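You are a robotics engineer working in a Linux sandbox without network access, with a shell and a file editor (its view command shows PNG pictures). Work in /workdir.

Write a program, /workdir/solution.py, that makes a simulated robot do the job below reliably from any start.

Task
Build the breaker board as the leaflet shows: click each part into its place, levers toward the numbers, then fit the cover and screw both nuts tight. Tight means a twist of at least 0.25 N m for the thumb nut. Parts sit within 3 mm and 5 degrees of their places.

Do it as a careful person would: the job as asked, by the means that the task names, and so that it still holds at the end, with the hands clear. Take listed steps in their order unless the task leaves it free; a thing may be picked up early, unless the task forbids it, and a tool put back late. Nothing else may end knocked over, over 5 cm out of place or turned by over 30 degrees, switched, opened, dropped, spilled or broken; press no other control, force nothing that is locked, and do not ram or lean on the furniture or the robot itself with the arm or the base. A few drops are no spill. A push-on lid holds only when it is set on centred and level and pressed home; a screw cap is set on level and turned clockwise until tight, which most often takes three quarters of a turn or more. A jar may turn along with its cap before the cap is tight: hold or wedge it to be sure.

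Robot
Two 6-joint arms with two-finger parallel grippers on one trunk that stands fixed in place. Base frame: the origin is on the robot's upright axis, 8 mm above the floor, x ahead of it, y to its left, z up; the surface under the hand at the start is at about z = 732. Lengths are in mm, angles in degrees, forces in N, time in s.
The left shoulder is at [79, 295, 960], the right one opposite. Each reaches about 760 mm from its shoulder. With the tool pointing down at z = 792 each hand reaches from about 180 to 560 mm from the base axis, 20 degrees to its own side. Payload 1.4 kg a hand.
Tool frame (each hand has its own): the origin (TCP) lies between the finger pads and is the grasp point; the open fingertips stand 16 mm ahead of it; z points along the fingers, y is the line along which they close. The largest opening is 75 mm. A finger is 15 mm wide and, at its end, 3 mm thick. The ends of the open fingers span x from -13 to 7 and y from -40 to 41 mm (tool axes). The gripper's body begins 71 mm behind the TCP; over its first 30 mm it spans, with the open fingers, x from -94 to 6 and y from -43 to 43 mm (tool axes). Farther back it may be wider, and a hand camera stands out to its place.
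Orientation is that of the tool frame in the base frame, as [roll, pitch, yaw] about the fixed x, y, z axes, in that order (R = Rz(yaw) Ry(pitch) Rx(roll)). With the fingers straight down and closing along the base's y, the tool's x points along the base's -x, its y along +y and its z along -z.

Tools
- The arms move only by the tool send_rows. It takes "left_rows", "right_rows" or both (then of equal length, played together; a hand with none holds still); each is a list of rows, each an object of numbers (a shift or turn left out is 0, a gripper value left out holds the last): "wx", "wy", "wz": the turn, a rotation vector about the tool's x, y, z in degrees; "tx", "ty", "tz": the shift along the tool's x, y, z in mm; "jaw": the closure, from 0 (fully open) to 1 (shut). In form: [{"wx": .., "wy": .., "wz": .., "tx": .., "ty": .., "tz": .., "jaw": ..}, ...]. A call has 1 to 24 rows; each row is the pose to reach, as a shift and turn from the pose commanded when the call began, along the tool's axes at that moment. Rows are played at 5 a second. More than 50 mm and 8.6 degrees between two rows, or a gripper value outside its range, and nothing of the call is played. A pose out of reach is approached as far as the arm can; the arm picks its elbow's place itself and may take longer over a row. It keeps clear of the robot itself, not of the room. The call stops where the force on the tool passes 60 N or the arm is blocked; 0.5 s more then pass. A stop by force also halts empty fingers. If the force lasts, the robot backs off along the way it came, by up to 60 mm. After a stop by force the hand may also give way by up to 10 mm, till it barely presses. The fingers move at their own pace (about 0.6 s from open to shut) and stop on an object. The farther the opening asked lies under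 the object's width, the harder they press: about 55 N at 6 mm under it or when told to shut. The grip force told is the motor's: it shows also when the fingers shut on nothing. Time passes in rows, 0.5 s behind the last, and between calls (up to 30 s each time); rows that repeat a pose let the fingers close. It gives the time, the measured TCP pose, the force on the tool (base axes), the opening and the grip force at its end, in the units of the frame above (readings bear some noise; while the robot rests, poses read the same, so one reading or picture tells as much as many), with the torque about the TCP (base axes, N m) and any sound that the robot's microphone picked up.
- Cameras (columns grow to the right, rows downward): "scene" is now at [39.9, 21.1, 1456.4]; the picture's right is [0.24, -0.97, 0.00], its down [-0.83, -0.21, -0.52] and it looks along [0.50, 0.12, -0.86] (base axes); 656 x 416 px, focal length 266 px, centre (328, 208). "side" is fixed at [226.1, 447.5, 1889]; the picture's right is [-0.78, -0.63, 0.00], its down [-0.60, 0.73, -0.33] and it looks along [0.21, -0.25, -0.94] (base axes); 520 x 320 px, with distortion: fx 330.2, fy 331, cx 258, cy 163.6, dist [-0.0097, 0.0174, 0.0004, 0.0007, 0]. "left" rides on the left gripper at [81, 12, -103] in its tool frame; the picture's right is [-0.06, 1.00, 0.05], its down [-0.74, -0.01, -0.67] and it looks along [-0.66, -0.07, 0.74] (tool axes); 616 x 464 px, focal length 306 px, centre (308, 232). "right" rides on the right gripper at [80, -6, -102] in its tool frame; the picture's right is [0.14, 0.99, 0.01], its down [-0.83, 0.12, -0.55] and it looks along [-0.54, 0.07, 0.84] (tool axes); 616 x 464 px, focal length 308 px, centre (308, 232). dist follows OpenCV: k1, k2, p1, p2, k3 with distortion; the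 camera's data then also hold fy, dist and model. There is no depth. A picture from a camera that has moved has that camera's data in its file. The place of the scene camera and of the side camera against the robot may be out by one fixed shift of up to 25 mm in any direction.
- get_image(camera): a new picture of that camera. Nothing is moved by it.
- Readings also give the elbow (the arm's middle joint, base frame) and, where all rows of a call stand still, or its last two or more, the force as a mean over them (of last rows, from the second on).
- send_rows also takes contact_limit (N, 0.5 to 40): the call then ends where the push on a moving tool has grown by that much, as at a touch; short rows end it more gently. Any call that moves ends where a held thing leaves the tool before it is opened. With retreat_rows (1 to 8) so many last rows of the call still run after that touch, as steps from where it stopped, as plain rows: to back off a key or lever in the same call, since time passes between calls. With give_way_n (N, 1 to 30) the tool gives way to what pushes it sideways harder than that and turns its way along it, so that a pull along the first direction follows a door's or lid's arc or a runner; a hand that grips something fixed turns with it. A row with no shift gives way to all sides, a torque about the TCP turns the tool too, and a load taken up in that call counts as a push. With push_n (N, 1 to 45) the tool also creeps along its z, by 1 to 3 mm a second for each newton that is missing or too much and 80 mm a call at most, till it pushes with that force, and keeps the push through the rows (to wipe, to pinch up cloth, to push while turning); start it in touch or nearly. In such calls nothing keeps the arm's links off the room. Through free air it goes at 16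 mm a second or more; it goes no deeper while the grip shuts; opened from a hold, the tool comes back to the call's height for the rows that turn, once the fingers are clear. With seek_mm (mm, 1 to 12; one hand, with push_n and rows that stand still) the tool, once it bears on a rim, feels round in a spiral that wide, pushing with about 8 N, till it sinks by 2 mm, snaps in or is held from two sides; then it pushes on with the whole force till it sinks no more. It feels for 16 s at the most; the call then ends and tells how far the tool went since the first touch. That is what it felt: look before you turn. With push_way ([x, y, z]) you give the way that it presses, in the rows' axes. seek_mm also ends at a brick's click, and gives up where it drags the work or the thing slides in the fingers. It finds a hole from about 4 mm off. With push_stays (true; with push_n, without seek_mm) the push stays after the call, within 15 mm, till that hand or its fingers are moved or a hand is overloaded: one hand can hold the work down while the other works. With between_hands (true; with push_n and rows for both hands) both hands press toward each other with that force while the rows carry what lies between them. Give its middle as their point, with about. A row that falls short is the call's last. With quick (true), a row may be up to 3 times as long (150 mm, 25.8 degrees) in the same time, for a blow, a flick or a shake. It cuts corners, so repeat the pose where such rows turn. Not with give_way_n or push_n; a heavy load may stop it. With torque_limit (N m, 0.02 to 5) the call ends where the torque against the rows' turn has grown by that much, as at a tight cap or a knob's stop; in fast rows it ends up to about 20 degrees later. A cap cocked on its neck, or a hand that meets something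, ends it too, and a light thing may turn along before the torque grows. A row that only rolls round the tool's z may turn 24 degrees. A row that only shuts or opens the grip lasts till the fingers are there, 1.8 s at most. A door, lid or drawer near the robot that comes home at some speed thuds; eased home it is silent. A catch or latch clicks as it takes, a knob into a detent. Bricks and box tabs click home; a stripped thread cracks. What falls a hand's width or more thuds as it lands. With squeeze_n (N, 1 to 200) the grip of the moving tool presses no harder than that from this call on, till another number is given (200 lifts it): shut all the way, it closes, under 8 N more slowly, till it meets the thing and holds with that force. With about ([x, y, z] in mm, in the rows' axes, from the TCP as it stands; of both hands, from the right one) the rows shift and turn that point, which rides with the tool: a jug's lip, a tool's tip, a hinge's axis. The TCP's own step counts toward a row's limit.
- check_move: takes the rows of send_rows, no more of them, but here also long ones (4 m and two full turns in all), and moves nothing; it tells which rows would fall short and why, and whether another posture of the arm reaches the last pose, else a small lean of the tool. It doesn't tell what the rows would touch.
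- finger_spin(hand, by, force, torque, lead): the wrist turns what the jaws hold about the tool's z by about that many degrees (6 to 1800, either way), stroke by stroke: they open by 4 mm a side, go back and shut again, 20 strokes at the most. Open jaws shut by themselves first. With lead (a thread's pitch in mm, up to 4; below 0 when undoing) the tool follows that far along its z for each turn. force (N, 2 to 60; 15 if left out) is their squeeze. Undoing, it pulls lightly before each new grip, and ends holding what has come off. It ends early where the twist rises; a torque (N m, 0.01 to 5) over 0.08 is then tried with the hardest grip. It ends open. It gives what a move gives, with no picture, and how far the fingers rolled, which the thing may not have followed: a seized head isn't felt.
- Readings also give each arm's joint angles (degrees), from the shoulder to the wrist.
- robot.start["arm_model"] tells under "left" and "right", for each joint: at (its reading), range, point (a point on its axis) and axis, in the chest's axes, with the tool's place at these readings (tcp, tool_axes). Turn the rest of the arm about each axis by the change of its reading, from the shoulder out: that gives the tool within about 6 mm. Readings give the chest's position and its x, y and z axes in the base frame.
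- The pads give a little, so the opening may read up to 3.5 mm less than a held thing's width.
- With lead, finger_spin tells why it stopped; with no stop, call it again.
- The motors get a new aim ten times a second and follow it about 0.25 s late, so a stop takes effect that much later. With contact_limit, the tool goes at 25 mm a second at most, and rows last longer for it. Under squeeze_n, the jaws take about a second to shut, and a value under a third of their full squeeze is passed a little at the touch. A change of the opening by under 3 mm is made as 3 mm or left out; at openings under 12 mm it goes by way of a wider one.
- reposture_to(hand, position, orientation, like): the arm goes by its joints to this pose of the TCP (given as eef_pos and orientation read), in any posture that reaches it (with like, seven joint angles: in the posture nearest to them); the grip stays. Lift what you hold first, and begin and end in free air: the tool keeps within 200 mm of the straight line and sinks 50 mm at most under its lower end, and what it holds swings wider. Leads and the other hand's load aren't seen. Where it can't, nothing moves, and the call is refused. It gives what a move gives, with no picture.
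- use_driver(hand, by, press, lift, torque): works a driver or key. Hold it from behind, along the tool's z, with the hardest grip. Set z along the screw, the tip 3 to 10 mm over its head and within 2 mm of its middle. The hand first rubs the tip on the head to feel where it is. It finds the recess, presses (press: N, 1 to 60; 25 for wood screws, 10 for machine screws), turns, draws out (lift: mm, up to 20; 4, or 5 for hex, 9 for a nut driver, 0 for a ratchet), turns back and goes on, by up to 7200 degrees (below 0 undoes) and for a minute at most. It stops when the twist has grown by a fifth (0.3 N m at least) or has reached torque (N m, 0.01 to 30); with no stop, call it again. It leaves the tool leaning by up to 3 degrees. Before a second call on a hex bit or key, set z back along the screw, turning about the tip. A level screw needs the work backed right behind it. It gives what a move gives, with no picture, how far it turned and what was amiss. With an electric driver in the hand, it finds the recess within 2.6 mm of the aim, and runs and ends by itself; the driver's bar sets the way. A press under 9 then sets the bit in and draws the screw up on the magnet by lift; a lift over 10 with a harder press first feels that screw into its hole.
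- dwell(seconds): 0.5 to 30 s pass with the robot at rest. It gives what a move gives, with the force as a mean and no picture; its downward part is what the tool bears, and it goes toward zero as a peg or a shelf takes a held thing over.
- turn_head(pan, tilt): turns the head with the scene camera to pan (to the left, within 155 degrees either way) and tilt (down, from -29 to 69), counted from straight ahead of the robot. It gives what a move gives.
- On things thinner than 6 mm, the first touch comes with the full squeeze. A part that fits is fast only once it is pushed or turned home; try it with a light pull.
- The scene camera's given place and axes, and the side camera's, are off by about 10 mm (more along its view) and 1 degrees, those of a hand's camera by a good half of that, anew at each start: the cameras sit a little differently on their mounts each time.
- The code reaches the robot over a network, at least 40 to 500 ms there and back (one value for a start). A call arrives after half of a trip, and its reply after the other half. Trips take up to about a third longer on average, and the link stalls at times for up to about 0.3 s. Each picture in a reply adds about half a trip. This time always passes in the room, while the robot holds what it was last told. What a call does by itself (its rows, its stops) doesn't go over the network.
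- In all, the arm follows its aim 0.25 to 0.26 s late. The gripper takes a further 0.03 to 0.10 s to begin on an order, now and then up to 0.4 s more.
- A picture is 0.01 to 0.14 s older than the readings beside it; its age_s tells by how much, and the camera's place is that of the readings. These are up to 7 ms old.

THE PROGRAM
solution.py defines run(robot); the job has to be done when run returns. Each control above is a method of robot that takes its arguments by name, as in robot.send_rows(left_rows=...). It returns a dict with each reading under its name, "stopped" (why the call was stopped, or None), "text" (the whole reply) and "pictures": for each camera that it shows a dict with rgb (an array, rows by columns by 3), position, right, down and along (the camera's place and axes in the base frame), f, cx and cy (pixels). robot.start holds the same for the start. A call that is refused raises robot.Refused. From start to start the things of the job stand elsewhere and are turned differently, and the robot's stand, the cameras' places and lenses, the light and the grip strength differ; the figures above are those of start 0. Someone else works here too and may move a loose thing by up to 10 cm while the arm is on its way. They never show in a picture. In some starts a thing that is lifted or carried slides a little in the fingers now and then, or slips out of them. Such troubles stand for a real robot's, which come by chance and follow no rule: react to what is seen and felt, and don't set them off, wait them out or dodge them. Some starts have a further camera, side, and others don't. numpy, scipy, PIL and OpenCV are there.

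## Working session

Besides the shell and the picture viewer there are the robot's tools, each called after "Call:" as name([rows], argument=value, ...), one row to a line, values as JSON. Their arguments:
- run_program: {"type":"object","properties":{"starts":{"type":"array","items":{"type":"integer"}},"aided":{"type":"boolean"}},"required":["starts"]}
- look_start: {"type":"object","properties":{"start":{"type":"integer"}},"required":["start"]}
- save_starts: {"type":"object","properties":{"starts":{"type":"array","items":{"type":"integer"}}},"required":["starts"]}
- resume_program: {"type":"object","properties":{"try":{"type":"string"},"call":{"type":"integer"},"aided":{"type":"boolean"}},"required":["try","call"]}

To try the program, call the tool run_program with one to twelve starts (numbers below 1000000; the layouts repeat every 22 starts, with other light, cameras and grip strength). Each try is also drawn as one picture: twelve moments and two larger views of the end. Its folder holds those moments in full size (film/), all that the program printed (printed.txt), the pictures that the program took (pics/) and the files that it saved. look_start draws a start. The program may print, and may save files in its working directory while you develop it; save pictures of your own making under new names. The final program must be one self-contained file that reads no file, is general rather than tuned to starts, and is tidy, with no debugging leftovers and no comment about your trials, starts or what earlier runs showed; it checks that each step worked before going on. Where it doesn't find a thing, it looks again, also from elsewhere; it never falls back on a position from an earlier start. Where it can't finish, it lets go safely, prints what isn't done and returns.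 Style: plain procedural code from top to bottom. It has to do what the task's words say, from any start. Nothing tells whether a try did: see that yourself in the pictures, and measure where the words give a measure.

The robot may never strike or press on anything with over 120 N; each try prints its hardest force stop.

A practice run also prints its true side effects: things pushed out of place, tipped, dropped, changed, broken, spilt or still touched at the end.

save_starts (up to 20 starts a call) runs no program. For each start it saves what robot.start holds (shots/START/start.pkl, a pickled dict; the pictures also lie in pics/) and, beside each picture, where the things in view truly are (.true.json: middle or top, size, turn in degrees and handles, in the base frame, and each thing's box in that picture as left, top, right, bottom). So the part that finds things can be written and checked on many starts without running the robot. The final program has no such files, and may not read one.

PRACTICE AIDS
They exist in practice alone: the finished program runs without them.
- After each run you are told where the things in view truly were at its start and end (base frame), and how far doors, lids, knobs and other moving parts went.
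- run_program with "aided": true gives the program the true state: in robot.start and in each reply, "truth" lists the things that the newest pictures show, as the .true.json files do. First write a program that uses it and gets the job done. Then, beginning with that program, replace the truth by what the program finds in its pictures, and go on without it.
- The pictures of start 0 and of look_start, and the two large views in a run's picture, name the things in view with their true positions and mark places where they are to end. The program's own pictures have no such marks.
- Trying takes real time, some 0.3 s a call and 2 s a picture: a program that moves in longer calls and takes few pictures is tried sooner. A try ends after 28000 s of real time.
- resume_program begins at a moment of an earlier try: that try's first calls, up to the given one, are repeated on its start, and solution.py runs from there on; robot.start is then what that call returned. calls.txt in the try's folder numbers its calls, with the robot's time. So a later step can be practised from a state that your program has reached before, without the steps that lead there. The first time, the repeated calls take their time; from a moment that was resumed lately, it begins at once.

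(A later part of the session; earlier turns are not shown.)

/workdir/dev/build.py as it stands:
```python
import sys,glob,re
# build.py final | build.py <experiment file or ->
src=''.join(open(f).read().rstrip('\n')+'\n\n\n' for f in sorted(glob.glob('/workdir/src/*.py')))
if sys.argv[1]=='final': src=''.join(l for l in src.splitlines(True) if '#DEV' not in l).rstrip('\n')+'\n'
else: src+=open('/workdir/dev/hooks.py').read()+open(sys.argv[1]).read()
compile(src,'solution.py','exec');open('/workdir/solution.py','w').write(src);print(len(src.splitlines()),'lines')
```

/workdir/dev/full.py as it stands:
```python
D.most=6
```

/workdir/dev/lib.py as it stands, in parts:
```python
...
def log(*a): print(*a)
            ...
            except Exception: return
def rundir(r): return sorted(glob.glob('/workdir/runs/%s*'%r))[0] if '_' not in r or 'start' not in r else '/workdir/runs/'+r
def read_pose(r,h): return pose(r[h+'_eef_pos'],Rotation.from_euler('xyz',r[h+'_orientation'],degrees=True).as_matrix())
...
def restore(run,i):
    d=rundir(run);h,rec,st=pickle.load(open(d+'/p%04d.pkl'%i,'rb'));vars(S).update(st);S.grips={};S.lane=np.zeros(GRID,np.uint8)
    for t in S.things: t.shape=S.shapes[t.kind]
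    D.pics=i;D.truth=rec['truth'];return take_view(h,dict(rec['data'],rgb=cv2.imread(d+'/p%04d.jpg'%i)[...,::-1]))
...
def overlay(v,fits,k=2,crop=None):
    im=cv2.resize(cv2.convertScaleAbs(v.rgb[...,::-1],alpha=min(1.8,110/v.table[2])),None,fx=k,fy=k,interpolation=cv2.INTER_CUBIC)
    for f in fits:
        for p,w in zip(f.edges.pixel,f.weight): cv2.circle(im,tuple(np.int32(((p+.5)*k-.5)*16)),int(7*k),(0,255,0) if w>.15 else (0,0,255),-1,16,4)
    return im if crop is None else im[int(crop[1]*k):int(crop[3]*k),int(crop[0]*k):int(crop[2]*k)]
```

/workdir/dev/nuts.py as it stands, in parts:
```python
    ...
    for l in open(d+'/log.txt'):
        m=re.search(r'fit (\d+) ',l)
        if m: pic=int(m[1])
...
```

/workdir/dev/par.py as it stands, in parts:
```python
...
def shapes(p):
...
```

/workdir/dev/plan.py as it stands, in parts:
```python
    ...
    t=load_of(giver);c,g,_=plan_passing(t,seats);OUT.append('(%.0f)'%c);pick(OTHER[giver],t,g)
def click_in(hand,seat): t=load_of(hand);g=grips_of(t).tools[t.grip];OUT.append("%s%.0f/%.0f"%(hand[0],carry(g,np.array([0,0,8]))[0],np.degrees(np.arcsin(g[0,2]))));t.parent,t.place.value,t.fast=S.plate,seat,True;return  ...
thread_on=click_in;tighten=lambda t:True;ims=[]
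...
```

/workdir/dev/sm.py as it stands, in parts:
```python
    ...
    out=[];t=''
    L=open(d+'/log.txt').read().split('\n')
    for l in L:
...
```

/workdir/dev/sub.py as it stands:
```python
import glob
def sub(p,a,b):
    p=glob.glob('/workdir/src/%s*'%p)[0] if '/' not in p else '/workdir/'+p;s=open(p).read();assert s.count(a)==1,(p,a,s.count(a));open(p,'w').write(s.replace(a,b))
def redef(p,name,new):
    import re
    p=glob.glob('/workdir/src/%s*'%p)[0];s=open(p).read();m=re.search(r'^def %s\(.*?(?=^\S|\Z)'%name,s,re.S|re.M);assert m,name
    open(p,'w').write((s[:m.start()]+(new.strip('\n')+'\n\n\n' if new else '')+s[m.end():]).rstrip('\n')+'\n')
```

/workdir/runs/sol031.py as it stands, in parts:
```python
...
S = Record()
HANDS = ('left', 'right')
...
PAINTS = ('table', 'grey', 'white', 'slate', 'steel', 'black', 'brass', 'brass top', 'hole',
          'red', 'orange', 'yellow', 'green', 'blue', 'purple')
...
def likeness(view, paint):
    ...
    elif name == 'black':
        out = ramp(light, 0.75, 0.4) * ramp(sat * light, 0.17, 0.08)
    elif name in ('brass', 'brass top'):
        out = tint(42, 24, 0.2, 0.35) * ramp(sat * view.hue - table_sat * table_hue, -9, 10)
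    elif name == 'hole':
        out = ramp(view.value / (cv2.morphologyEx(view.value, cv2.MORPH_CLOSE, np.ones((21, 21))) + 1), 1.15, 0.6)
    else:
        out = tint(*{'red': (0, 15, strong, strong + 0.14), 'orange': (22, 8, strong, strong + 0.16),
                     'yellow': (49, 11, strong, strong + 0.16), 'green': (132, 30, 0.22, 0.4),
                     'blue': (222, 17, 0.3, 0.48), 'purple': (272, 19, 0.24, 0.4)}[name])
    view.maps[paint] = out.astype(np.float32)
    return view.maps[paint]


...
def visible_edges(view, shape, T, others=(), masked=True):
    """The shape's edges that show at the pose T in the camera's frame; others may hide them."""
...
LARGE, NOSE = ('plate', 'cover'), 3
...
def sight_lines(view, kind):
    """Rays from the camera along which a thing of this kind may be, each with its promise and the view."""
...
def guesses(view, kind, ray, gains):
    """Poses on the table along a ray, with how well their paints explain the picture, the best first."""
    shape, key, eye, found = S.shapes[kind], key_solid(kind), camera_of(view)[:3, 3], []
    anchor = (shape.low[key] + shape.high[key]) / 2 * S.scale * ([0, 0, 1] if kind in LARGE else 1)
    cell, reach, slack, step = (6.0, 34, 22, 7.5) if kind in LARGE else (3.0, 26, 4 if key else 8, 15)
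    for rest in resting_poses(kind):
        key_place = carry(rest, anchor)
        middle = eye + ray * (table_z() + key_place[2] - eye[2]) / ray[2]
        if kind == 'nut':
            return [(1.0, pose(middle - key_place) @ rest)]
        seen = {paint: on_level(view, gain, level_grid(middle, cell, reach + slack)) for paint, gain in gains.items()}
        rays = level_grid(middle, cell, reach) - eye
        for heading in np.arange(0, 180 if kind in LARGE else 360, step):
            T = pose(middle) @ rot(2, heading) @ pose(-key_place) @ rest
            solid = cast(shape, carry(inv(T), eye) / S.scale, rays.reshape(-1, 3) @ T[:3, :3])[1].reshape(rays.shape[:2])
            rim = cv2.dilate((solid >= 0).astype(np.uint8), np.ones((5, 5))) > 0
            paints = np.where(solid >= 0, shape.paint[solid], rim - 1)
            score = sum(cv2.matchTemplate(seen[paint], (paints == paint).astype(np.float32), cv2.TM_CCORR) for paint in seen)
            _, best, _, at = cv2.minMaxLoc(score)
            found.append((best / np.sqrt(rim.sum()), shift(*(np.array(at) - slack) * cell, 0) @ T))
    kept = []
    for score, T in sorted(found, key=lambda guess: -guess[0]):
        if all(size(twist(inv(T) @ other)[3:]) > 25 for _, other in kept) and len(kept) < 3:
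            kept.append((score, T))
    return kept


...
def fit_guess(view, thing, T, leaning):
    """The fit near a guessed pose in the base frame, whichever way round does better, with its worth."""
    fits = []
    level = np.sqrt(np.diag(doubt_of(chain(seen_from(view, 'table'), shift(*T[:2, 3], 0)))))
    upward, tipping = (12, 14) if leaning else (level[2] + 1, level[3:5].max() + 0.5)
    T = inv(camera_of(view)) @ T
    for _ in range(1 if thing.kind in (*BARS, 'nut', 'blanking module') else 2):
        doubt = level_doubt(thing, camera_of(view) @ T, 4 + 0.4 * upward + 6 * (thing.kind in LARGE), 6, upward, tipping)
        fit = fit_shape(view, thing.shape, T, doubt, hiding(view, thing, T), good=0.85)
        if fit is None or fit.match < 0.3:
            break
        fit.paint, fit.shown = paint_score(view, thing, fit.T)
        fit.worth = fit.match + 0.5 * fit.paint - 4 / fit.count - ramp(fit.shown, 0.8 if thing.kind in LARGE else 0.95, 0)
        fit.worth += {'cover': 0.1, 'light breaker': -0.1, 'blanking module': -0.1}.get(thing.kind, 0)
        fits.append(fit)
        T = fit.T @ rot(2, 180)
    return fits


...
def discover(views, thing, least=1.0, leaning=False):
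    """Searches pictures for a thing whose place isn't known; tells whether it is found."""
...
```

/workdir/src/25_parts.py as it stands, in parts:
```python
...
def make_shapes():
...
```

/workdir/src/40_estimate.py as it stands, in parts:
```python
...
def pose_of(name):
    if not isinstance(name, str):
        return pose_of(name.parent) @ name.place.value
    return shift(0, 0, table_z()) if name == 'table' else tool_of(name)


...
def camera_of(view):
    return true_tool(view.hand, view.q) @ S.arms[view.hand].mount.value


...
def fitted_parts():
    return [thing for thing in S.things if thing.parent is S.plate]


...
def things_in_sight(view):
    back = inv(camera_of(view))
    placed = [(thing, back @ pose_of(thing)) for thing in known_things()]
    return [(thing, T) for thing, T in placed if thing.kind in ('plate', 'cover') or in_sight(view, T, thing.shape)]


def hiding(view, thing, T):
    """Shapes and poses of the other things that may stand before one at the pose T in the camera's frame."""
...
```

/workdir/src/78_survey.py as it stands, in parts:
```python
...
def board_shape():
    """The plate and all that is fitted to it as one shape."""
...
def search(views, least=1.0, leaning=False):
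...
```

```bash
cd /workdir && cat > /tmp/b.py <<'E'
exec(open('/workdir/dev/lib.py').read())
def note_guess(view,thing,f): print('  guess',{k:round(float(v),2) for k,v in vars(f).items() if k in('worth','match','paint','shown','count')})
v=restore('032_start83',332);P=pose_of(S.plate);ims=[]
for pic in (334,335,336):
    v=restore('032_start83',pic);S.shapes=make_shapes();S.plate.shape=S.shapes['plate'];S.shapes['plate']=S.plate.shape=board_shape()
    eye=camera_of(v)[:3,3];print(pic,P[:2,3],[(round(w,2),(eye+r)[:2].round()) for w,_,r in sight_lines(v,'plate')])
    fs=fit_guess(v,S.plate,P,False);[note_guess(v,0,f) for f in fs];ims.append(overlay(v,fs[:1],0.7));t0=time.time();discover([v],S.plate);print(time.time()-t0)
cv2.imwrite('v/a.png',np.hstack(ims))
E
python3 /tmp/b.py
```

```text
334 [358.6   26.39] [(np.float64(0.45), array([339., -48.])), (np.float64(0.27), array([299., 116.])), (np.float64(0.07), array([667., -88.]))]
  guess {'match': 0.66, 'count': 1121.0, 'paint': 0.82, 'shown': 1.0, 'worth': 1.06}
  guess {'match': 0.37, 'count': 102.0, 'paint': 0.79, 'shown': 0.24, 'worth': 0.02}
5.6648242473602295
335 [358.6   26.39] [(np.float64(0.35), array([331.,  36.])), (np.float64(0.11), array([ 703., -100.])), (np.float64(0.12), array([ 371., -128.]))]
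  guess {'match': 0.55, 'count': 954.5, 'paint': 0.62, 'shown': 0.75, 'worth': 0.79}
  guess {'worth': 0.0}
6.606498956680298
336 [358.6   26.39] [(np.float64(0.42), array([100., -21.])), (np.float64(0.27), array([352., -53.])), (np.float64(0.2), array([ 120., -189.]))]
  guess {'match': 0.6, 'count': 1170.4, 'paint': 0.75, 'shown': 0.96, 'worth': 0.97}
  guess {'worth': 0.0}
6.097660779953003
```

View /workdir/v/a.png

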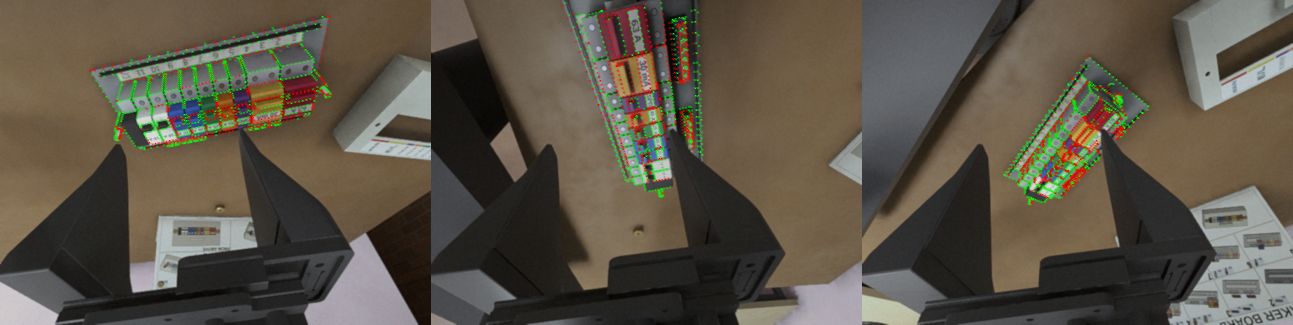

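```bash
cd /workdir && cat > dev/hues.py <<'E'
exec(open('/workdir/dev/lib.py').read())
import re
N=('red','orange','yellow','green','blue','purple','grey','brass')
for d in sorted(sum((glob.glob('/workdir/runs/%s*'%a) for a in sys.argv[1:]),[])):
    pics=[]
    for l in open(d+'/log.txt'):
        m=re.search(r'fit (\d+) ',l)
        if m: pic=int(m[1])
        if 'BOARD' in l: pics.append(pic)
    A={h:{n:[] for n in N} for h in HANDS};tb={}
    for pic in pics[5:13]:
        v=restore(d.split('/')[-1],pic);tb[v.hand]=v.table
        for t,T in things_in_sight(v):
            if t.kind in LARGE: continue
            e=visible_edges(v,t.shape,T,hiding(v,t,T))
            if not len(e.rows): continue
            px=(e.pixel-3*e.normal).round().astype(int).clip(0,[615,463])
            for n in N:
                p=px[e.paint[0]==PAINTS.index(n)];A[v.hand][n]+=list(zip((v.hue[p[:,1],p[:,0]]+40)%360-40,v.saturation[p[:,1],p[:,0]]))
    for h in tb: print(d[23:],h[0],'t%.0f/%.0f'%(tb[h][0],100*tb[h][1]),*['%s%.0f/%.0f'%(n[0],*np.median(A[h][n],0)*[1,100]) for n in N if len(A[h][n])>20])
E
python3 dev/hues.py 030 031 032
```

```text
66 r t13/26 r37/66 o37/62 y52/53 g143/53 b224/52 p195/48 g205/12 b56/29
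66 l t12/27 o26/61 y45/53 g136/47 b222/59 p253/39 g193/9 b83/41
81 l t19/32 r-5/49 o22/69 y46/49 g125/57 b222/69 p258/46 g210/13 b42/50
81 r t22/36 r12/58 o37/55 y46/48 g130/53 b220/56 p53/47 g179/5 b45/42
103 l t36/25 r14/61 o29/60 y50/42 g143/46 b226/58 p253/34 g201/9 b57/46
103 r t28/27 r15/67 o40/58 y46/49 g139/53 b224/59 p125/47 g201/6 b53/33
73 l t29/31 r8/52 o27/55 y53/67 g137/44 b226/50 p273/37 g52/7 b81/45
73 r t22/26 r40/63 o66/49 y51/65 g137/51 b222/57 p27/51 g209/5 b42/43
75 r t42/40 r15/68 o30/70 y41/53 g138/52 b224/59 p62/50 g164/3 b41/43
75 l t46/31 o28/76 y41/51 g133/39 b227/57 p269/38 g190/5 b45/40
76 r t54/26 o27/77 y48/64 g139/49 b222/71 p260/53 g204/15 b60/34
76 l t44/26 r38/53 o93/44 y44/43 g135/33 b223/44 p24/43 g207/5 b51/29
78 l t20/25 o31/66 y44/50 g141/46 b227/58 p261/39 g205/12 b48/40
78 r t17/29 r35/69 o41/63 y44/53 g139/51 b225/62 p190/52 g208/7 b40/45
83 l t34/34 r-12/43 o26/58 y38/54 g123/37 b223/48 p269/46 g74/8 b41/31
83 r t37/35 r36/59 o86/51 y50/50 g144/50 b225/61 p36/50 g209/13 b72/32
84 r t50/39 r38/62 o33/52 y52/53 g151/50 b227/58 p205/49 g208/11 b64/42
84 l t52/40 o26/57 y52/57 g142/54 b223/67 p254/41 g212/19 b65/50
85 l t54/44 o6/42 y43/51 g136/47 b222/55 p248/36 g212/16 b89/36
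85 r t52/52 r31/70 o71/61 y46/62 g148/54 b221/66 p217/48 g215/11 b84/39
87 r t26/26 r32/67 o37/49 y44/53 g133/44 b225/55 p51/41 g127/3 b49/40
87 l t20/24 r-3/48 o28/54 y41/51 g133/46 b225/60 p260/33 g164/9 b57/51
```

```bash
cd /workdir && cat > /tmp/ed.py <<'E'
exec(open('dev/sub.py').read())
sub('45',"180 if kind in LARGE else 360, step","180 if kind == 'cover' or kind == 'plate' and not fitted_parts() else 360, step")
sub('30',"'purple': (272, 19,","'purple': (269, 19,")
sub('30',"'yellow': (49, 11,","'yellow': (48, 11,")
sub('45',"{'cover': 0.1, 'light breaker': -0.1, 'blanking module': -0.1}.get(thing.kind, 0)","{'plate': len(fitted_parts()) / 100, 'cover': 0.1, 'light breaker': -0.1, 'blanking module': -0.1}.get(thing.kind, 0)")
E
python3 /tmp/ed.py; python3 /tmp/b.py | cut -c1-120; python3 dev/build.py dev/full.py
```

```text
334 [358.6   26.39] [(np.float64(0.45), array([339., -48.])), (np.float64(0.27), array([299., 116.])), (np.float64(0.07)
  guess {'match': 0.66, 'count': 1123.3, 'paint': 0.82, 'shown': 1.0, 'worth': 1.18}
  guess {'match': 0.65, 'count': 1121.3, 'paint': 0.81, 'shown': 1.0, 'worth': 1.18}
6.594031572341919
335 [358.6   26.39] [(np.float64(0.35), array([331.,  36.])), (np.float64(0.11), array([ 703., -100.])), (np.float64(0.1
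  guess {'match': 0.55, 'count': 954.5, 'paint': 0.62, 'shown': 0.75, 'worth': 0.91}
  guess {'match': 0.55, 'count': 954.5, 'paint': 0.62, 'shown': 0.75, 'worth': 0.91}
11.433189392089844
336 [358.6   26.39] [(np.float64(0.42), array([100., -21.])), (np.float64(0.27), array([352., -53.])), (np.float64(0.2),
  guess {'match': 0.6, 'count': 1170.4, 'paint': 0.75, 'shown': 0.96, 'worth': 1.09}
  guess {'match': 0.59, 'count': 1155.7, 'paint': 0.74, 'shown': 0.96, 'worth': 1.08}
10.247259140014648
2432 lines
```

Call:
run_program(starts=[67,68,69,70,71,72])

```text
start 67: the program ran to its end; ended at 2208 s after 1390 calls; force stops 0; side effects: none; picture: runs/033_start67/film.png
truly, at the start (base frame, mm): breaker board back plate middle [562.0, 89.0, 766.0], turned -88.0 degrees; breaker board cover middle [529.0, 414.0, 765.0], turned -88.0 degrees; main switch middle [384.0, 523.0, 750.0], turned -8.0 degrees; earth leakage unit middle [586.0, -500.0, 750.0], turned -19.0 degrees; surge arrester middle [408.0, 199.0, 767.0], turned 122.0 degrees; stove circuit breaker middle [621.0, -122.0, 767.0], turned -88.0 degrees; geyser circuit breaker middle [395.0, 393.0, 767.0], turned -108.0 degrees; plug circuit breaker middle [549.0, -179.0, 767.0], turned -66.0 degrees; plug circuit breaker middle [528.0, -409.0, 767.0], turned 125.0 degrees; light circuit breaker middle [529.0, -319.0, 767.0], turned -62.0 degrees; light circuit breaker middle [411.0, -370.0, 767.0], turned -72.0 degrees; blanking module middle [234.0, 434.0, 741.0], turned -169.0 degrees; neutral bar middle [396.0, 311.0, 738.0], turned -93.0 degrees; earth bar middle [411.0, -133.0, 738.0], turned -49.0 degrees; thumb nut middle [414.0, -232.0, 739.0], turned 173.0 degrees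; thumb nut middle [413.0, 129.0, 739.0], turned -9.0 degrees
truly, at the end (base frame, mm): breaker board back plate middle [365.0, -2.0, 766.0], turned -92.0 degrees; breaker board cover middle [365.0, -1.0, 770.0], turned -92.0 degrees; main switch middle [356.0, 94.0, 774.0], turned -92.0 degrees; earth leakage unit middle [355.0, 56.0, 774.0], turned -92.0 degrees; surge arrester middle [354.0, 27.0, 774.0], turned -92.0 degrees; stove circuit breaker middle [354.0, 8.0, 774.0], turned -92.0 degrees; geyser circuit breaker middle [353.0, -11.0, 774.0], turned -92.0 degrees; plug circuit breaker middle [352.0, -49.0, 774.0], turned -92.0 degrees; plug circuit breaker middle [353.0, -30.0, 774.0], turned -92.0 degrees; light circuit breaker middle [351.0, -87.0, 774.0], turned -92.0 degrees; light circuit breaker middle [352.0, -68.0, 774.0], turned -92.0 degrees; blanking module middle [351.0, -106.0, 770.0], turned 88.0 degrees; neutral bar middle [414.0, 54.0, 751.0], turned 89.0 degrees; earth bar middle [411.0, -60.0, 751.0], turned 89.0 degrees; thumb nut middle [350.0, -131.0, 793.0], turned 135.0 degrees; thumb nut middle [357.0, 129.0, 793.0], turned 66.0 degrees
The board is built.

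start 68: the program ran to its end; ended at 2287 s after 1552 calls; force stops 0; side effects: none; picture: runs/033_start68/film.png
truly, at the start (base frame, mm): breaker board back plate middle [581.0, 138.0, 783.0], turned -92.0 degrees; breaker board cover middle [724.0, 528.0, 782.0], turned -175.0 degrees; main switch middle [292.0, 555.0, 766.0], turned -34.0 degrees; earth leakage unit middle [383.0, -256.0, 766.0], turned 77.0 degrees; surge arrester middle [504.0, 345.0, 784.0], turned -69.0 degrees; stove circuit breaker middle [472.0, -367.0, 784.0], turned -78.0 degrees; geyser circuit breaker middle [586.0, -225.0, 784.0], turned 78.0 degrees; plug circuit breaker middle [504.0, -185.0, 784.0], turned 104.0 degrees; plug circuit breaker middle [597.0, -108.0, 784.0], turned -90.0 degrees; light circuit breaker middle [707.0, -219.0, 784.0], turned 94.0 degrees; light circuit breaker middle [443.0, 489.0, 784.0], turned 94.0 degrees; blanking module middle [387.0, 310.0, 756.0], turned -48.0 degrees; neutral bar middle [334.0, -25.0, 753.0], turned -127.0 degrees; earth bar middle [390.0, 108.0, 753.0], turned -103.0 degrees; thumb nut middle [500.0, -40.0, 755.0], turned -152.0 degrees; thumb nut middle [339.0, 158.0, 755.0], turned -77.0 degrees
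truly, at the end (base frame, mm): breaker board back plate middle [364.0, 7.0, 783.0], turned -93.0 degrees; breaker board cover middle [364.0, 6.0, 788.0], turned -94.0 degrees; main switch middle [358.0, 109.0, 792.0], turned -93.0 degrees; earth leakage unit middle [355.0, 69.0, 792.0], turned -94.0 degrees; surge arrester middle [353.0, 38.0, 792.0], turned -93.0 degrees; stove circuit breaker middle [352.0, 17.0, 792.0], turned -93.0 degrees; geyser circuit breaker middle [351.0, -3.0, 792.0], turned -94.0 degrees; plug circuit breaker middle [350.0, -23.0, 792.0], turned -93.0 degrees; plug circuit breaker middle [349.0, -44.0, 792.0], turned -93.0 degrees; light circuit breaker middle [346.0, -85.0, 792.0], turned -93.0 degrees; light circuit breaker middle [348.0, -64.0, 792.0], turned -93.0 degrees; blanking module middle [345.0, -105.0, 788.0], turned -93.0 degrees; neutral bar middle [419.0, 65.0, 768.0], turned -93.0 degrees; earth bar middle [411.0, -58.0, 768.0], turned 87.0 degrees; thumb nut middle [360.0, 146.0, 812.0], turned -131.0 degrees; thumb nut middle [344.0, -132.0, 812.0], turned -91.0 degrees
The board is built.

start 69: the program ran to its end; ended at 2166 s after 1212 calls; force stops 0; side effects: none; picture: runs/033_start69/film.png
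truly, at the start (base frame, mm): breaker board back plate middle [514.0, 135.0, 780.0], turned -68.0 degrees; breaker board cover middle [465.0, 485.0, 779.0], turned -94.0 degrees; main switch middle [496.0, -396.0, 764.0], turned 41.0 degrees; earth leakage unit middle [191.0, 490.0, 764.0], turned -83.0 degrees; surge arrester middle [302.0, 327.0, 781.0], turned -100.0 degrees; stove circuit breaker middle [311.0, 366.0, 781.0], turned 88.0 degrees; geyser circuit breaker middle [470.0, -192.0, 781.0], turned -108.0 degrees; plug circuit breaker middle [574.0, -337.0, 781.0], turned 76.0 degrees; plug circuit breaker middle [514.0, -92.0, 781.0], turned 104.0 degrees; light circuit breaker middle [378.0, -318.0, 781.0], turned -133.0 degrees; light circuit breaker middle [569.0, -154.0, 781.0], turned 96.0 degrees; blanking module middle [324.0, 501.0, 754.0], turned 50.0 degrees; neutral bar middle [279.0, 206.0, 751.0], turned -120.0 degrees; earth bar middle [285.0, -170.0, 751.0], turned 148.0 degrees; thumb nut middle [567.0, -217.0, 752.0], turned 8.0 degrees; thumb nut middle [316.0, 37.0, 752.0], turned 81.0 degrees
truly, at the end (base frame, mm): breaker board back plate middle [326.0, 31.0, 780.0], turned -80.0 degrees; breaker board cover middle [327.0, 31.0, 785.0], turned -80.0 degrees; main switch middle [297.0, 127.0, 789.0], turned -80.0 degrees; earth leakage unit middle [304.0, 88.0, 789.0], turned -81.0 degrees; surge arrester middle [309.0, 58.0, 789.0], turned -80.0 degrees; stove circuit breaker middle [313.0, 39.0, 789.0], turned -80.0 degrees; geyser circuit breaker middle [316.0, 19.0, 789.0], turned -80.0 degrees; plug circuit breaker middle [323.0, -20.0, 789.0], turned -80.0 degrees; plug circuit breaker middle [320.0, -1.0, 789.0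], turned -80.0 degrees; light circuit breaker middle [327.0, -40.0, 789.0], turned -80.0 degrees; light circuit breaker middle [330.0, -60.0, 789.0], turned -80.0 degrees; blanking module middle [333.0, -79.0, 785.0], turned 100.0 degrees; neutral bar middle [365.0, 98.0, 765.0], turned 100.0 degrees; earth bar middle [386.0, -20.0, 765.0], turned -80.0 degrees; thumb nut middle [291.0, 162.0, 808.0], turned -163.0 degrees; thumb nut middle [338.0, -105.0, 808.0], turned 123.0 degrees
The board is built.

start 70: the program ran to its end; ended at 2352 s after 1234 calls; force stops 0; side effects: none; picture: runs/033_start70/film.png
truly, at the start (base frame, mm): breaker board back plate middle [519.0, 139.0, 778.0], turned -67.0 degrees; breaker board cover middle [619.0, 536.0, 776.0], turned -140.0 degrees; main switch middle [669.0, -117.0, 762.0], turned 125.0 degrees; earth leakage unit middle [374.0, 548.0, 762.0], turned -74.0 degrees; surge arrester middle [710.0, -307.0, 779.0], turned -70.0 degrees; stove circuit breaker middle [635.0, -236.0, 779.0], turned -82.0 degrees; geyser circuit breaker middle [546.0, -55.0, 779.0], turned -80.0 degrees; plug circuit breaker middle [441.0, 318.0, 779.0], turned 108.0 degrees; plug circuit breaker middle [560.0, -181.0, 779.0], turned -66.0 degrees; light circuit breaker middle [316.0, 339.0, 779.0], turned 113.0 degrees; light circuit breaker middle [384.0, -289.0, 779.0], turned -106.0 degrees; blanking module middle [396.0, 406.0, 752.0], turned -108.0 degrees; neutral bar middle [354.0, 102.0, 750.0], turned -99.0 degrees; earth bar middle [416.0, -51.0, 750.0], turned -144.0 degrees; thumb nut middle [492.0, -219.0, 751.0], turned 37.0 degrees; thumb nut middle [371.0, 38.0, 751.0], turned 3.0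 degrees
truly, at the end (base frame, mm): breaker board back plate middle [384.0, 6.0, 778.0], turned -90.0 degrees; breaker board cover middle [385.0, 6.0, 782.0], turned -90.0 degrees; main switch middle [373.0, 102.0, 786.0], turned -91.0 degrees; earth leakage unit middle [373.0, 63.0, 786.0], turned -90.0 degrees; surge arrester middle [373.0, 35.0, 786.0], turned -91.0 degrees; stove circuit breaker middle [373.0, 16.0, 786.0], turned -90.0 degrees; geyser circuit breaker middle [373.0, -4.0, 786.0], turned -90.0 degrees; plug circuit breaker middle [372.0, -23.0, 786.0], turned -90.0 degrees; plug circuit breaker middle [372.0, -42.0, 786.0], turned -90.0 degrees; light circuit breaker middle [372.0, -80.0, 786.0], turned -90.0 degrees; light circuit breaker middle [372.0, -61.0, 786.0], turned -90.0 degrees; blanking module middle [372.0, -99.0, 782.0], turned 90.0 degrees; neutral bar middle [432.0, 63.0, 763.0], turned 90.0 degrees; earth bar middle [432.0, -52.0, 763.0], turned 90.0 degrees; thumb nut middle [372.0, -124.0, 805.0], turned 77.0 degrees; thumb nut middle [373.0, 136.0, 805.0], turned 135.0 degrees
The board is built.

start 71: the program ran to its end; ended at 1878 s after 1118 calls; force stops 0; side effects: none; picture: runs/033_start71/film.png
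truly, at the start (base frame, mm): breaker board back plate middle [595.0, 68.0, 772.0], turned -104.0 degrees; breaker board cover middle [735.0, 441.0, 770.0], turned -81.0 degrees; main switch middle [416.0, 11.0, 756.0], turned 58.0 degrees; earth leakage unit middle [414.0, 434.0, 756.0], turned 26.0 degrees; surge arrester middle [571.0, -152.0, 773.0], turned 108.0 degrees; stove circuit breaker middle [588.0, -208.0, 773.0], turned 96.0 degrees; geyser circuit breaker middle [588.0, 271.0, 773.0], turned -98.0 degrees; plug circuit breaker middle [389.0, -387.0, 773.0], turned -90.0 degrees; plug circuit breaker middle [426.0, -292.0, 773.0], turned 110.0 degrees; light circuit breaker middle [458.0, -217.0, 773.0], turned -116.0 degrees; light circuit breaker middle [501.0, 324.0, 773.0], turned 72.0 degrees; blanking module middle [586.0, 432.0, 746.0], turned -135.0 degrees; neutral bar middle [266.0, -24.0, 743.0], turned 27.0 degrees; earth bar middle [428.0, -118.0, 743.0], turned -161.0 degrees; thumb nut middle [270.0, -217.0, 744.0], turned 46.0 degrees; thumb nut middle [368.0, 226.0, 744.0], turned 170.0 degrees
truly, at the end (base frame, mm): breaker board back plate middle [333.0, 15.0, 772.0], turned -93.0 degrees; breaker board cover middle [333.0, 15.0, 776.0], turned -93.0 degrees; main switch middle [326.0, 114.0, 780.0], turned -93.0 degrees; earth leakage unit middle [324.0, 75.0, 780.0], turned -93.0 degrees; surge arrester middle [323.0, 45.0, 780.0], turned -93.0 degrees; stove circuit breaker middle [322.0, 26.0, 780.0], turned -93.0 degrees; geyser circuit breaker middle [321.0, 6.0, 780.0], turned -93.0 degrees; plug circuit breaker middle [319.0, -33.0, 780.0], turned -93.0 degrees; plug circuit breaker middle [320.0, -14.0, 780.0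], turned -93.0 degrees; light circuit breaker middle [318.0, -53.0, 780.0], turned -93.0 degrees; light circuit breaker middle [317.0, -73.0, 780.0], turned -93.0 degrees; blanking module middle [316.0, -92.0, 776.0], turned 87.0 degrees; neutral bar middle [385.0, 72.0, 757.0], turned 88.0 degrees; earth bar middle [380.0, -46.0, 757.0], turned 87.0 degrees; thumb nut middle [315.0, -118.0, 799.0], turned -144.0 degrees; thumb nut middle [328.0, 149.0, 799.0], turned -43.0 degrees
The board is built.

start 72: the program ran to its end; ended at 2601 s after 1347 calls; force stops 0; side effects: none; picture: runs/033_start72/film.png
truly, at the start (base frame, mm): breaker board back plate middle [625.0, -6.0, 769.0], turned -118.0 degrees; breaker board cover middle [644.0, 333.0, 768.0], turned -103.0 degrees; main switch middle [415.0, -375.0, 753.0], turned -62.0 degrees; earth leakage unit middle [527.0, 398.0, 753.0], turned 161.0 degrees; surge arrester middle [423.0, -453.0, 770.0], turned -111.0 degrees; stove circuit breaker middle [413.0, 103.0, 770.0], turned 74.0 degrees; geyser circuit breaker middle [441.0, -265.0, 770.0], turned -96.0 degrees; plug circuit breaker middle [657.0, -286.0, 770.0], turned -65.0 degrees; plug circuit breaker middle [629.0, -410.0, 770.0], turned -93.0 degrees; light circuit breaker middle [361.0, 218.0, 770.0], turned 61.0 degrees; light circuit breaker middle [615.0, -208.0, 770.0], turned -80.0 degrees; blanking module middle [389.0, 312.0, 744.0], turned 2.0 degrees; neutral bar middle [292.0, -257.0, 741.0], turned 9.0 degrees; earth bar middle [365.0, -18.0, 741.0], turned 132.0 degrees; thumb nut middle [444.0, -97.0, 743.0], turned -143.0 degrees; thumb nut middle [415.0, 139.0, 743.0], turned 10.0 degrees
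truly, at the end (base frame, mm): breaker board back plate middle [359.0, 19.0, 769.0], turned -97.0 degrees; breaker board cover middle [359.0, 18.0, 773.0], turned -97.0 degrees; main switch middle [358.0, 114.0, 777.0], turned -97.0 degrees; earth leakage unit middle [354.0, 76.0, 777.0], turned -97.0 degrees; surge arrester middle [351.0, 48.0, 777.0], turned -97.0 degrees; stove circuit breaker middle [349.0, 30.0, 777.0], turned -97.0 degrees; geyser circuit breaker middle [347.0, 11.0, 777.0], turned -97.0 degrees; plug circuit breaker middle [342.0, -27.0, 777.0], turned -96.0 degrees; plug circuit breaker middle [344.0, -8.0, 777.0], turned -96.0 degrees; light circuit breaker middle [340.0, -46.0, 777.0], turned -97.0 degrees; light circuit breaker middle [338.0, -64.0, 777.0], turned -97.0 degrees; blanking module middle [336.0, -83.0, 773.0], turned 84.0 degrees; neutral bar middle [412.0, 70.0, 754.0], turned -97.0 degrees; earth bar middle [399.0, -43.0, 754.0], turned 84.0 degrees; thumb nut middle [333.0, -107.0, 795.0], turned -128.0 degrees; thumb nut middle [362.0, 148.0, 795.0], turned -7.0 degrees
The board is built.
```

```bash
cd /workdir && python3 dev/sm.py 033 | cut -c1-220 | head -120; wc src/*
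```

```text
== 033_start67 2193/2484 sura>l8:9@32 SLIP << @46>> maiw>l37:14@240 <<the main switch isn't where it was @244>> nut!l0:8@1134 a. tq T:True 31 nut!r0:9@1258 a. tq T:True 31
== 033_start68 2274/2728 maiw>l0:17@319 SLIP << @337>> blan!l22:4@854 a.... a.... a.... a.... a.... <<the blanking module won't go into its place @986>> blan!l23:5@1003 a.... a.... a.... a.... a.... <<the blanking module
== 033_start69 2150/2446 nut!r0:7@975 a. tq T:True 29 nut!r30:16@1090 a. tq T:True 29
== 033_start70 2335/2610 earb!r15:12@236 a. a. ok nut!l0:8@979 a. tq T:True 31 nut!r0:10@1108 a. tq T:True 30
== 033_start71 1862/2155 nut!l0:7@886 a. tq T:True 29 nut!r0:8@1000 a. tq T:True 29
== 033_start72 2583/2938 cov!r15:10@948 a. a. a. ok nut!l0:8@1029 a. CUT( left joints allow a turn about the tool's z of: [20.0, -220.0]) << @1152>> tq T:False 1 tq T:True 0 nut!r7:10@1207 a. tq T:True 35
   165    795   5306 src/10_geometry.py
    76    592   4116 src/20_shapes.py
    98   1028   6293 src/25_parts.py
   235   1631  12460 src/30_vision.py
   262   1151   9506 src/40_estimate.py
   183   1353  10494 src/45_finding.py
   166    987   7695 src/50_motion.py
   438   3108  23733 src/60_planning.py
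   244   1132   9459 src/70_handling.py
   200   1391  10745 src/75_fitting.py
   140    801   6685 src/78_survey.py
    81    372   3353 src/80_job.py
    47    191   2087 src/90_begin.py
  2335  14532 111932 total
```

```bash
cd /workdir && cat src/80_job* src/90_begin*; cat dev/build.py dev/full.py
```

```text
# ---------------------------------------------------------------- the job


def carry_out(plan):
    """Makes the planned move; tells whether it ends with the thing in a hand."""
    log('PLAN', describe(plan))  #DEV
    if np.isinf(plan.cost):
        raise Setback(f'no hand can get at the {plan.thing.kind}')
    if plan.grip is None:
        rake(plan.hand, plan.thing, plan.hold, plan.tip, plan.way)
    elif plan.thing.kind == 'cover' and plan.spot is not None:
        draw(plan.thing, {plan.hand: plan.grip}, plan.spot)
    else:
        pick(plan.hand, plan.thing, plan.grip)
        if plan.spot is not None:
            put_down(plan.hand, plan.spot)
            plan.thing.tried = 0.0
    return plan.thing.parent in HANDS


def bring_plate():
    """Clears a thing out of the plate's lane, or draws the plate once the lane is clear; tells whether it is there."""
    checkpoint('plate')  #DEV
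    drag, S.station = S.drag, S.drag.path[-1]
    if size((pose_of(S.plate) - S.station)[:2, 3]) < 25:
        S.lane = np.zeros(GRID, np.uint8)
        return True
    drag.path = slide_path(S.plate, pose_of(S.plate), S.station)
    S.lane = lane_of(drag)
    crossed = things_in(S.lane)
    log('DRAG', S.station[:3, 3], drag.cost, [t.kind for t in crossed])  #DEV
    for thing in sorted(crossed, key=lambda thing: grip_costs(thing, pose_of(thing), obstacles(thing)).min()):
        plan = plan_next(thing, seats_of(thing.kind), direct=False)
        if np.isfinite(plan.cost):
            return carry_out(plan)
    draw(S.plate, drag.grips, S.station)
    return False


def steps_left():
    return [step for step in STEPS if not getattr(part_at(*step), 'fast', False)]


def advance():
    """Does the next thing that brings a part to its place; tells whether it is there. Either nut may go first."""
    checkpoint(*steps_left()[:1])  #DEV
    for part in fitted_parts():
        if not part.fast:
            return tighten(part) if part.kind == 'nut' else press_home(part)
    if not steps_left():
        return True
    S.station, (kind, x) = pose_of(S.plate), steps_left()[0]
    seats = [seat for step in (steps_left() if kind == 'nut' else [(kind, x)]) for seat in seats_of(*step)]
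    loose = [thing for thing in known_things() if thing.kind == kind and thing.parent is not S.plate]
    plan = min((plan_next(thing, seats) for thing in loose), key=lambda plan: plan.cost)
    if not carry_out(plan):
        return False
    thing = plan.thing
    if grips_of(thing).uses[thing.grip] == 'pass':
        pass_over(thing.parent, seats)
    seat = min(seats, key=lambda seat: fit_costs(thing, [seat])[HANDS.index(thing.parent), thing.grip])
    return (thread_on if kind == 'nut' else click_in)(thing.parent, seat)


def persist(step, *arguments):
    """Repeats a step till it tells that it is done, and sets things right after each setback."""
    setbacks, upset = 0, False
    for _ in range(25):
        try:
            if upset:
                recover()
            upset = False
            if step(*arguments):
                return
        except (Setback, S.robot.Refused) as setback:
            log('SETBACK', setback)  #DEV
            setbacks, upset = setbacks + 1, True
            if setbacks > D.most: raise  #DEV
            if setbacks > 9:
                raise
    raise Setback('a step is getting nowhere')
def begin(robot):
    vars(S).clear()
    S.robot, S.random, S.shapes, S.snapped = robot, np.random.default_rng(1), make_shapes(), False
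    S.doubt, S.unknowns, S.things, S.arms, S.scale = np.zeros((0, 0)), [], [], {}, 1.0
    S.doubted, S.first_views, S.ground, S.grips, S.pairs, S.lane = [], [], None, {}, None, np.zeros(GRID, np.uint8)
    S.turns = np.array([pose(axes=axes) for axes in Rotation.from_quat(S.random.normal(size=(6000, 4))).as_matrix()])
    S.size, S.table = add_unknown(np.array([1.0]), [0.05]), add_unknown(np.array([738.0]), [10.0])
    for hand in HANDS:
        start = read_pose(robot.start, hand)
        S.arms[hand] = Record(aim=start, q=inverse(hand, start), sag=np.zeros(6), casts=[], drift=add_unknown(np.eye(4), DRIFT),
                              bend=add_unknown(np.zeros(10), [1.0, 1.2, 1.5, 2.0, 2.0, 2.5, 0.15, 0.2, 0.5, 0.5]),
                              mount=add_unknown(inv(start) @ told_pose(robot.start['pictures'][hand]), [3.5, 3.5, 8.0, 0.5, 0.5, 0.5]))
    note_reply(robot.start)
    for hand in HANDS:
        learn_mount(take_view(hand, robot.start['pictures'][hand]))
    for kind in KIT:
        add_thing(kind)
    S.plate = S.things[KIT.index('plate')]


def build():
    """Works through the leaflet; a part that has come off again is fitted anew."""
    persist(find_all)
    against_truth(S.robot.start.get('truth'))  #DEV
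    learn_ground()
    S.drag = plan_drag()
    persist(bring_plate)
    for _ in range(2 * len(STEPS)):
        if steps_left():
            persist(advance)


def run(robot):
    robot = Spy(robot)  #DEV
    begin(robot)
    try:
        build()
    except (Setback, robot.Refused) as setback:
        print(f'Giving up: {setback}.')
    except Exception: log(traceback.format_exc()); print('CRASH'); return  #DEV
    print(f'Not done: {", ".join(kind for kind, _ in steps_left())}.' if steps_left() else 'The board is built.')
    for _ in range(3):
        with suppress(Setback, robot.Refused):
            free_hands()
            for hand in HANDS:
                park(hand)
            return
import sys,glob,re
# build.py final | build.py <experiment file or ->
src=''.join(open(f).read().rstrip('\n')+'\n\n\n' for f in sorted(glob.glob('/workdir/src/*.py')))
if sys.argv[1]=='final': src=''.join(l for l in src.splitlines(True) if '#DEV' not in l).rstrip('\n')+'\n'
else: src+=open('/workdir/dev/hooks.py').read()+open(sys.argv[1]).read()
compile(src,'solution.py','exec');open('/workdir/solution.py','w').write(src);print(len(src.splitlines()),'lines')
D.most=6
```

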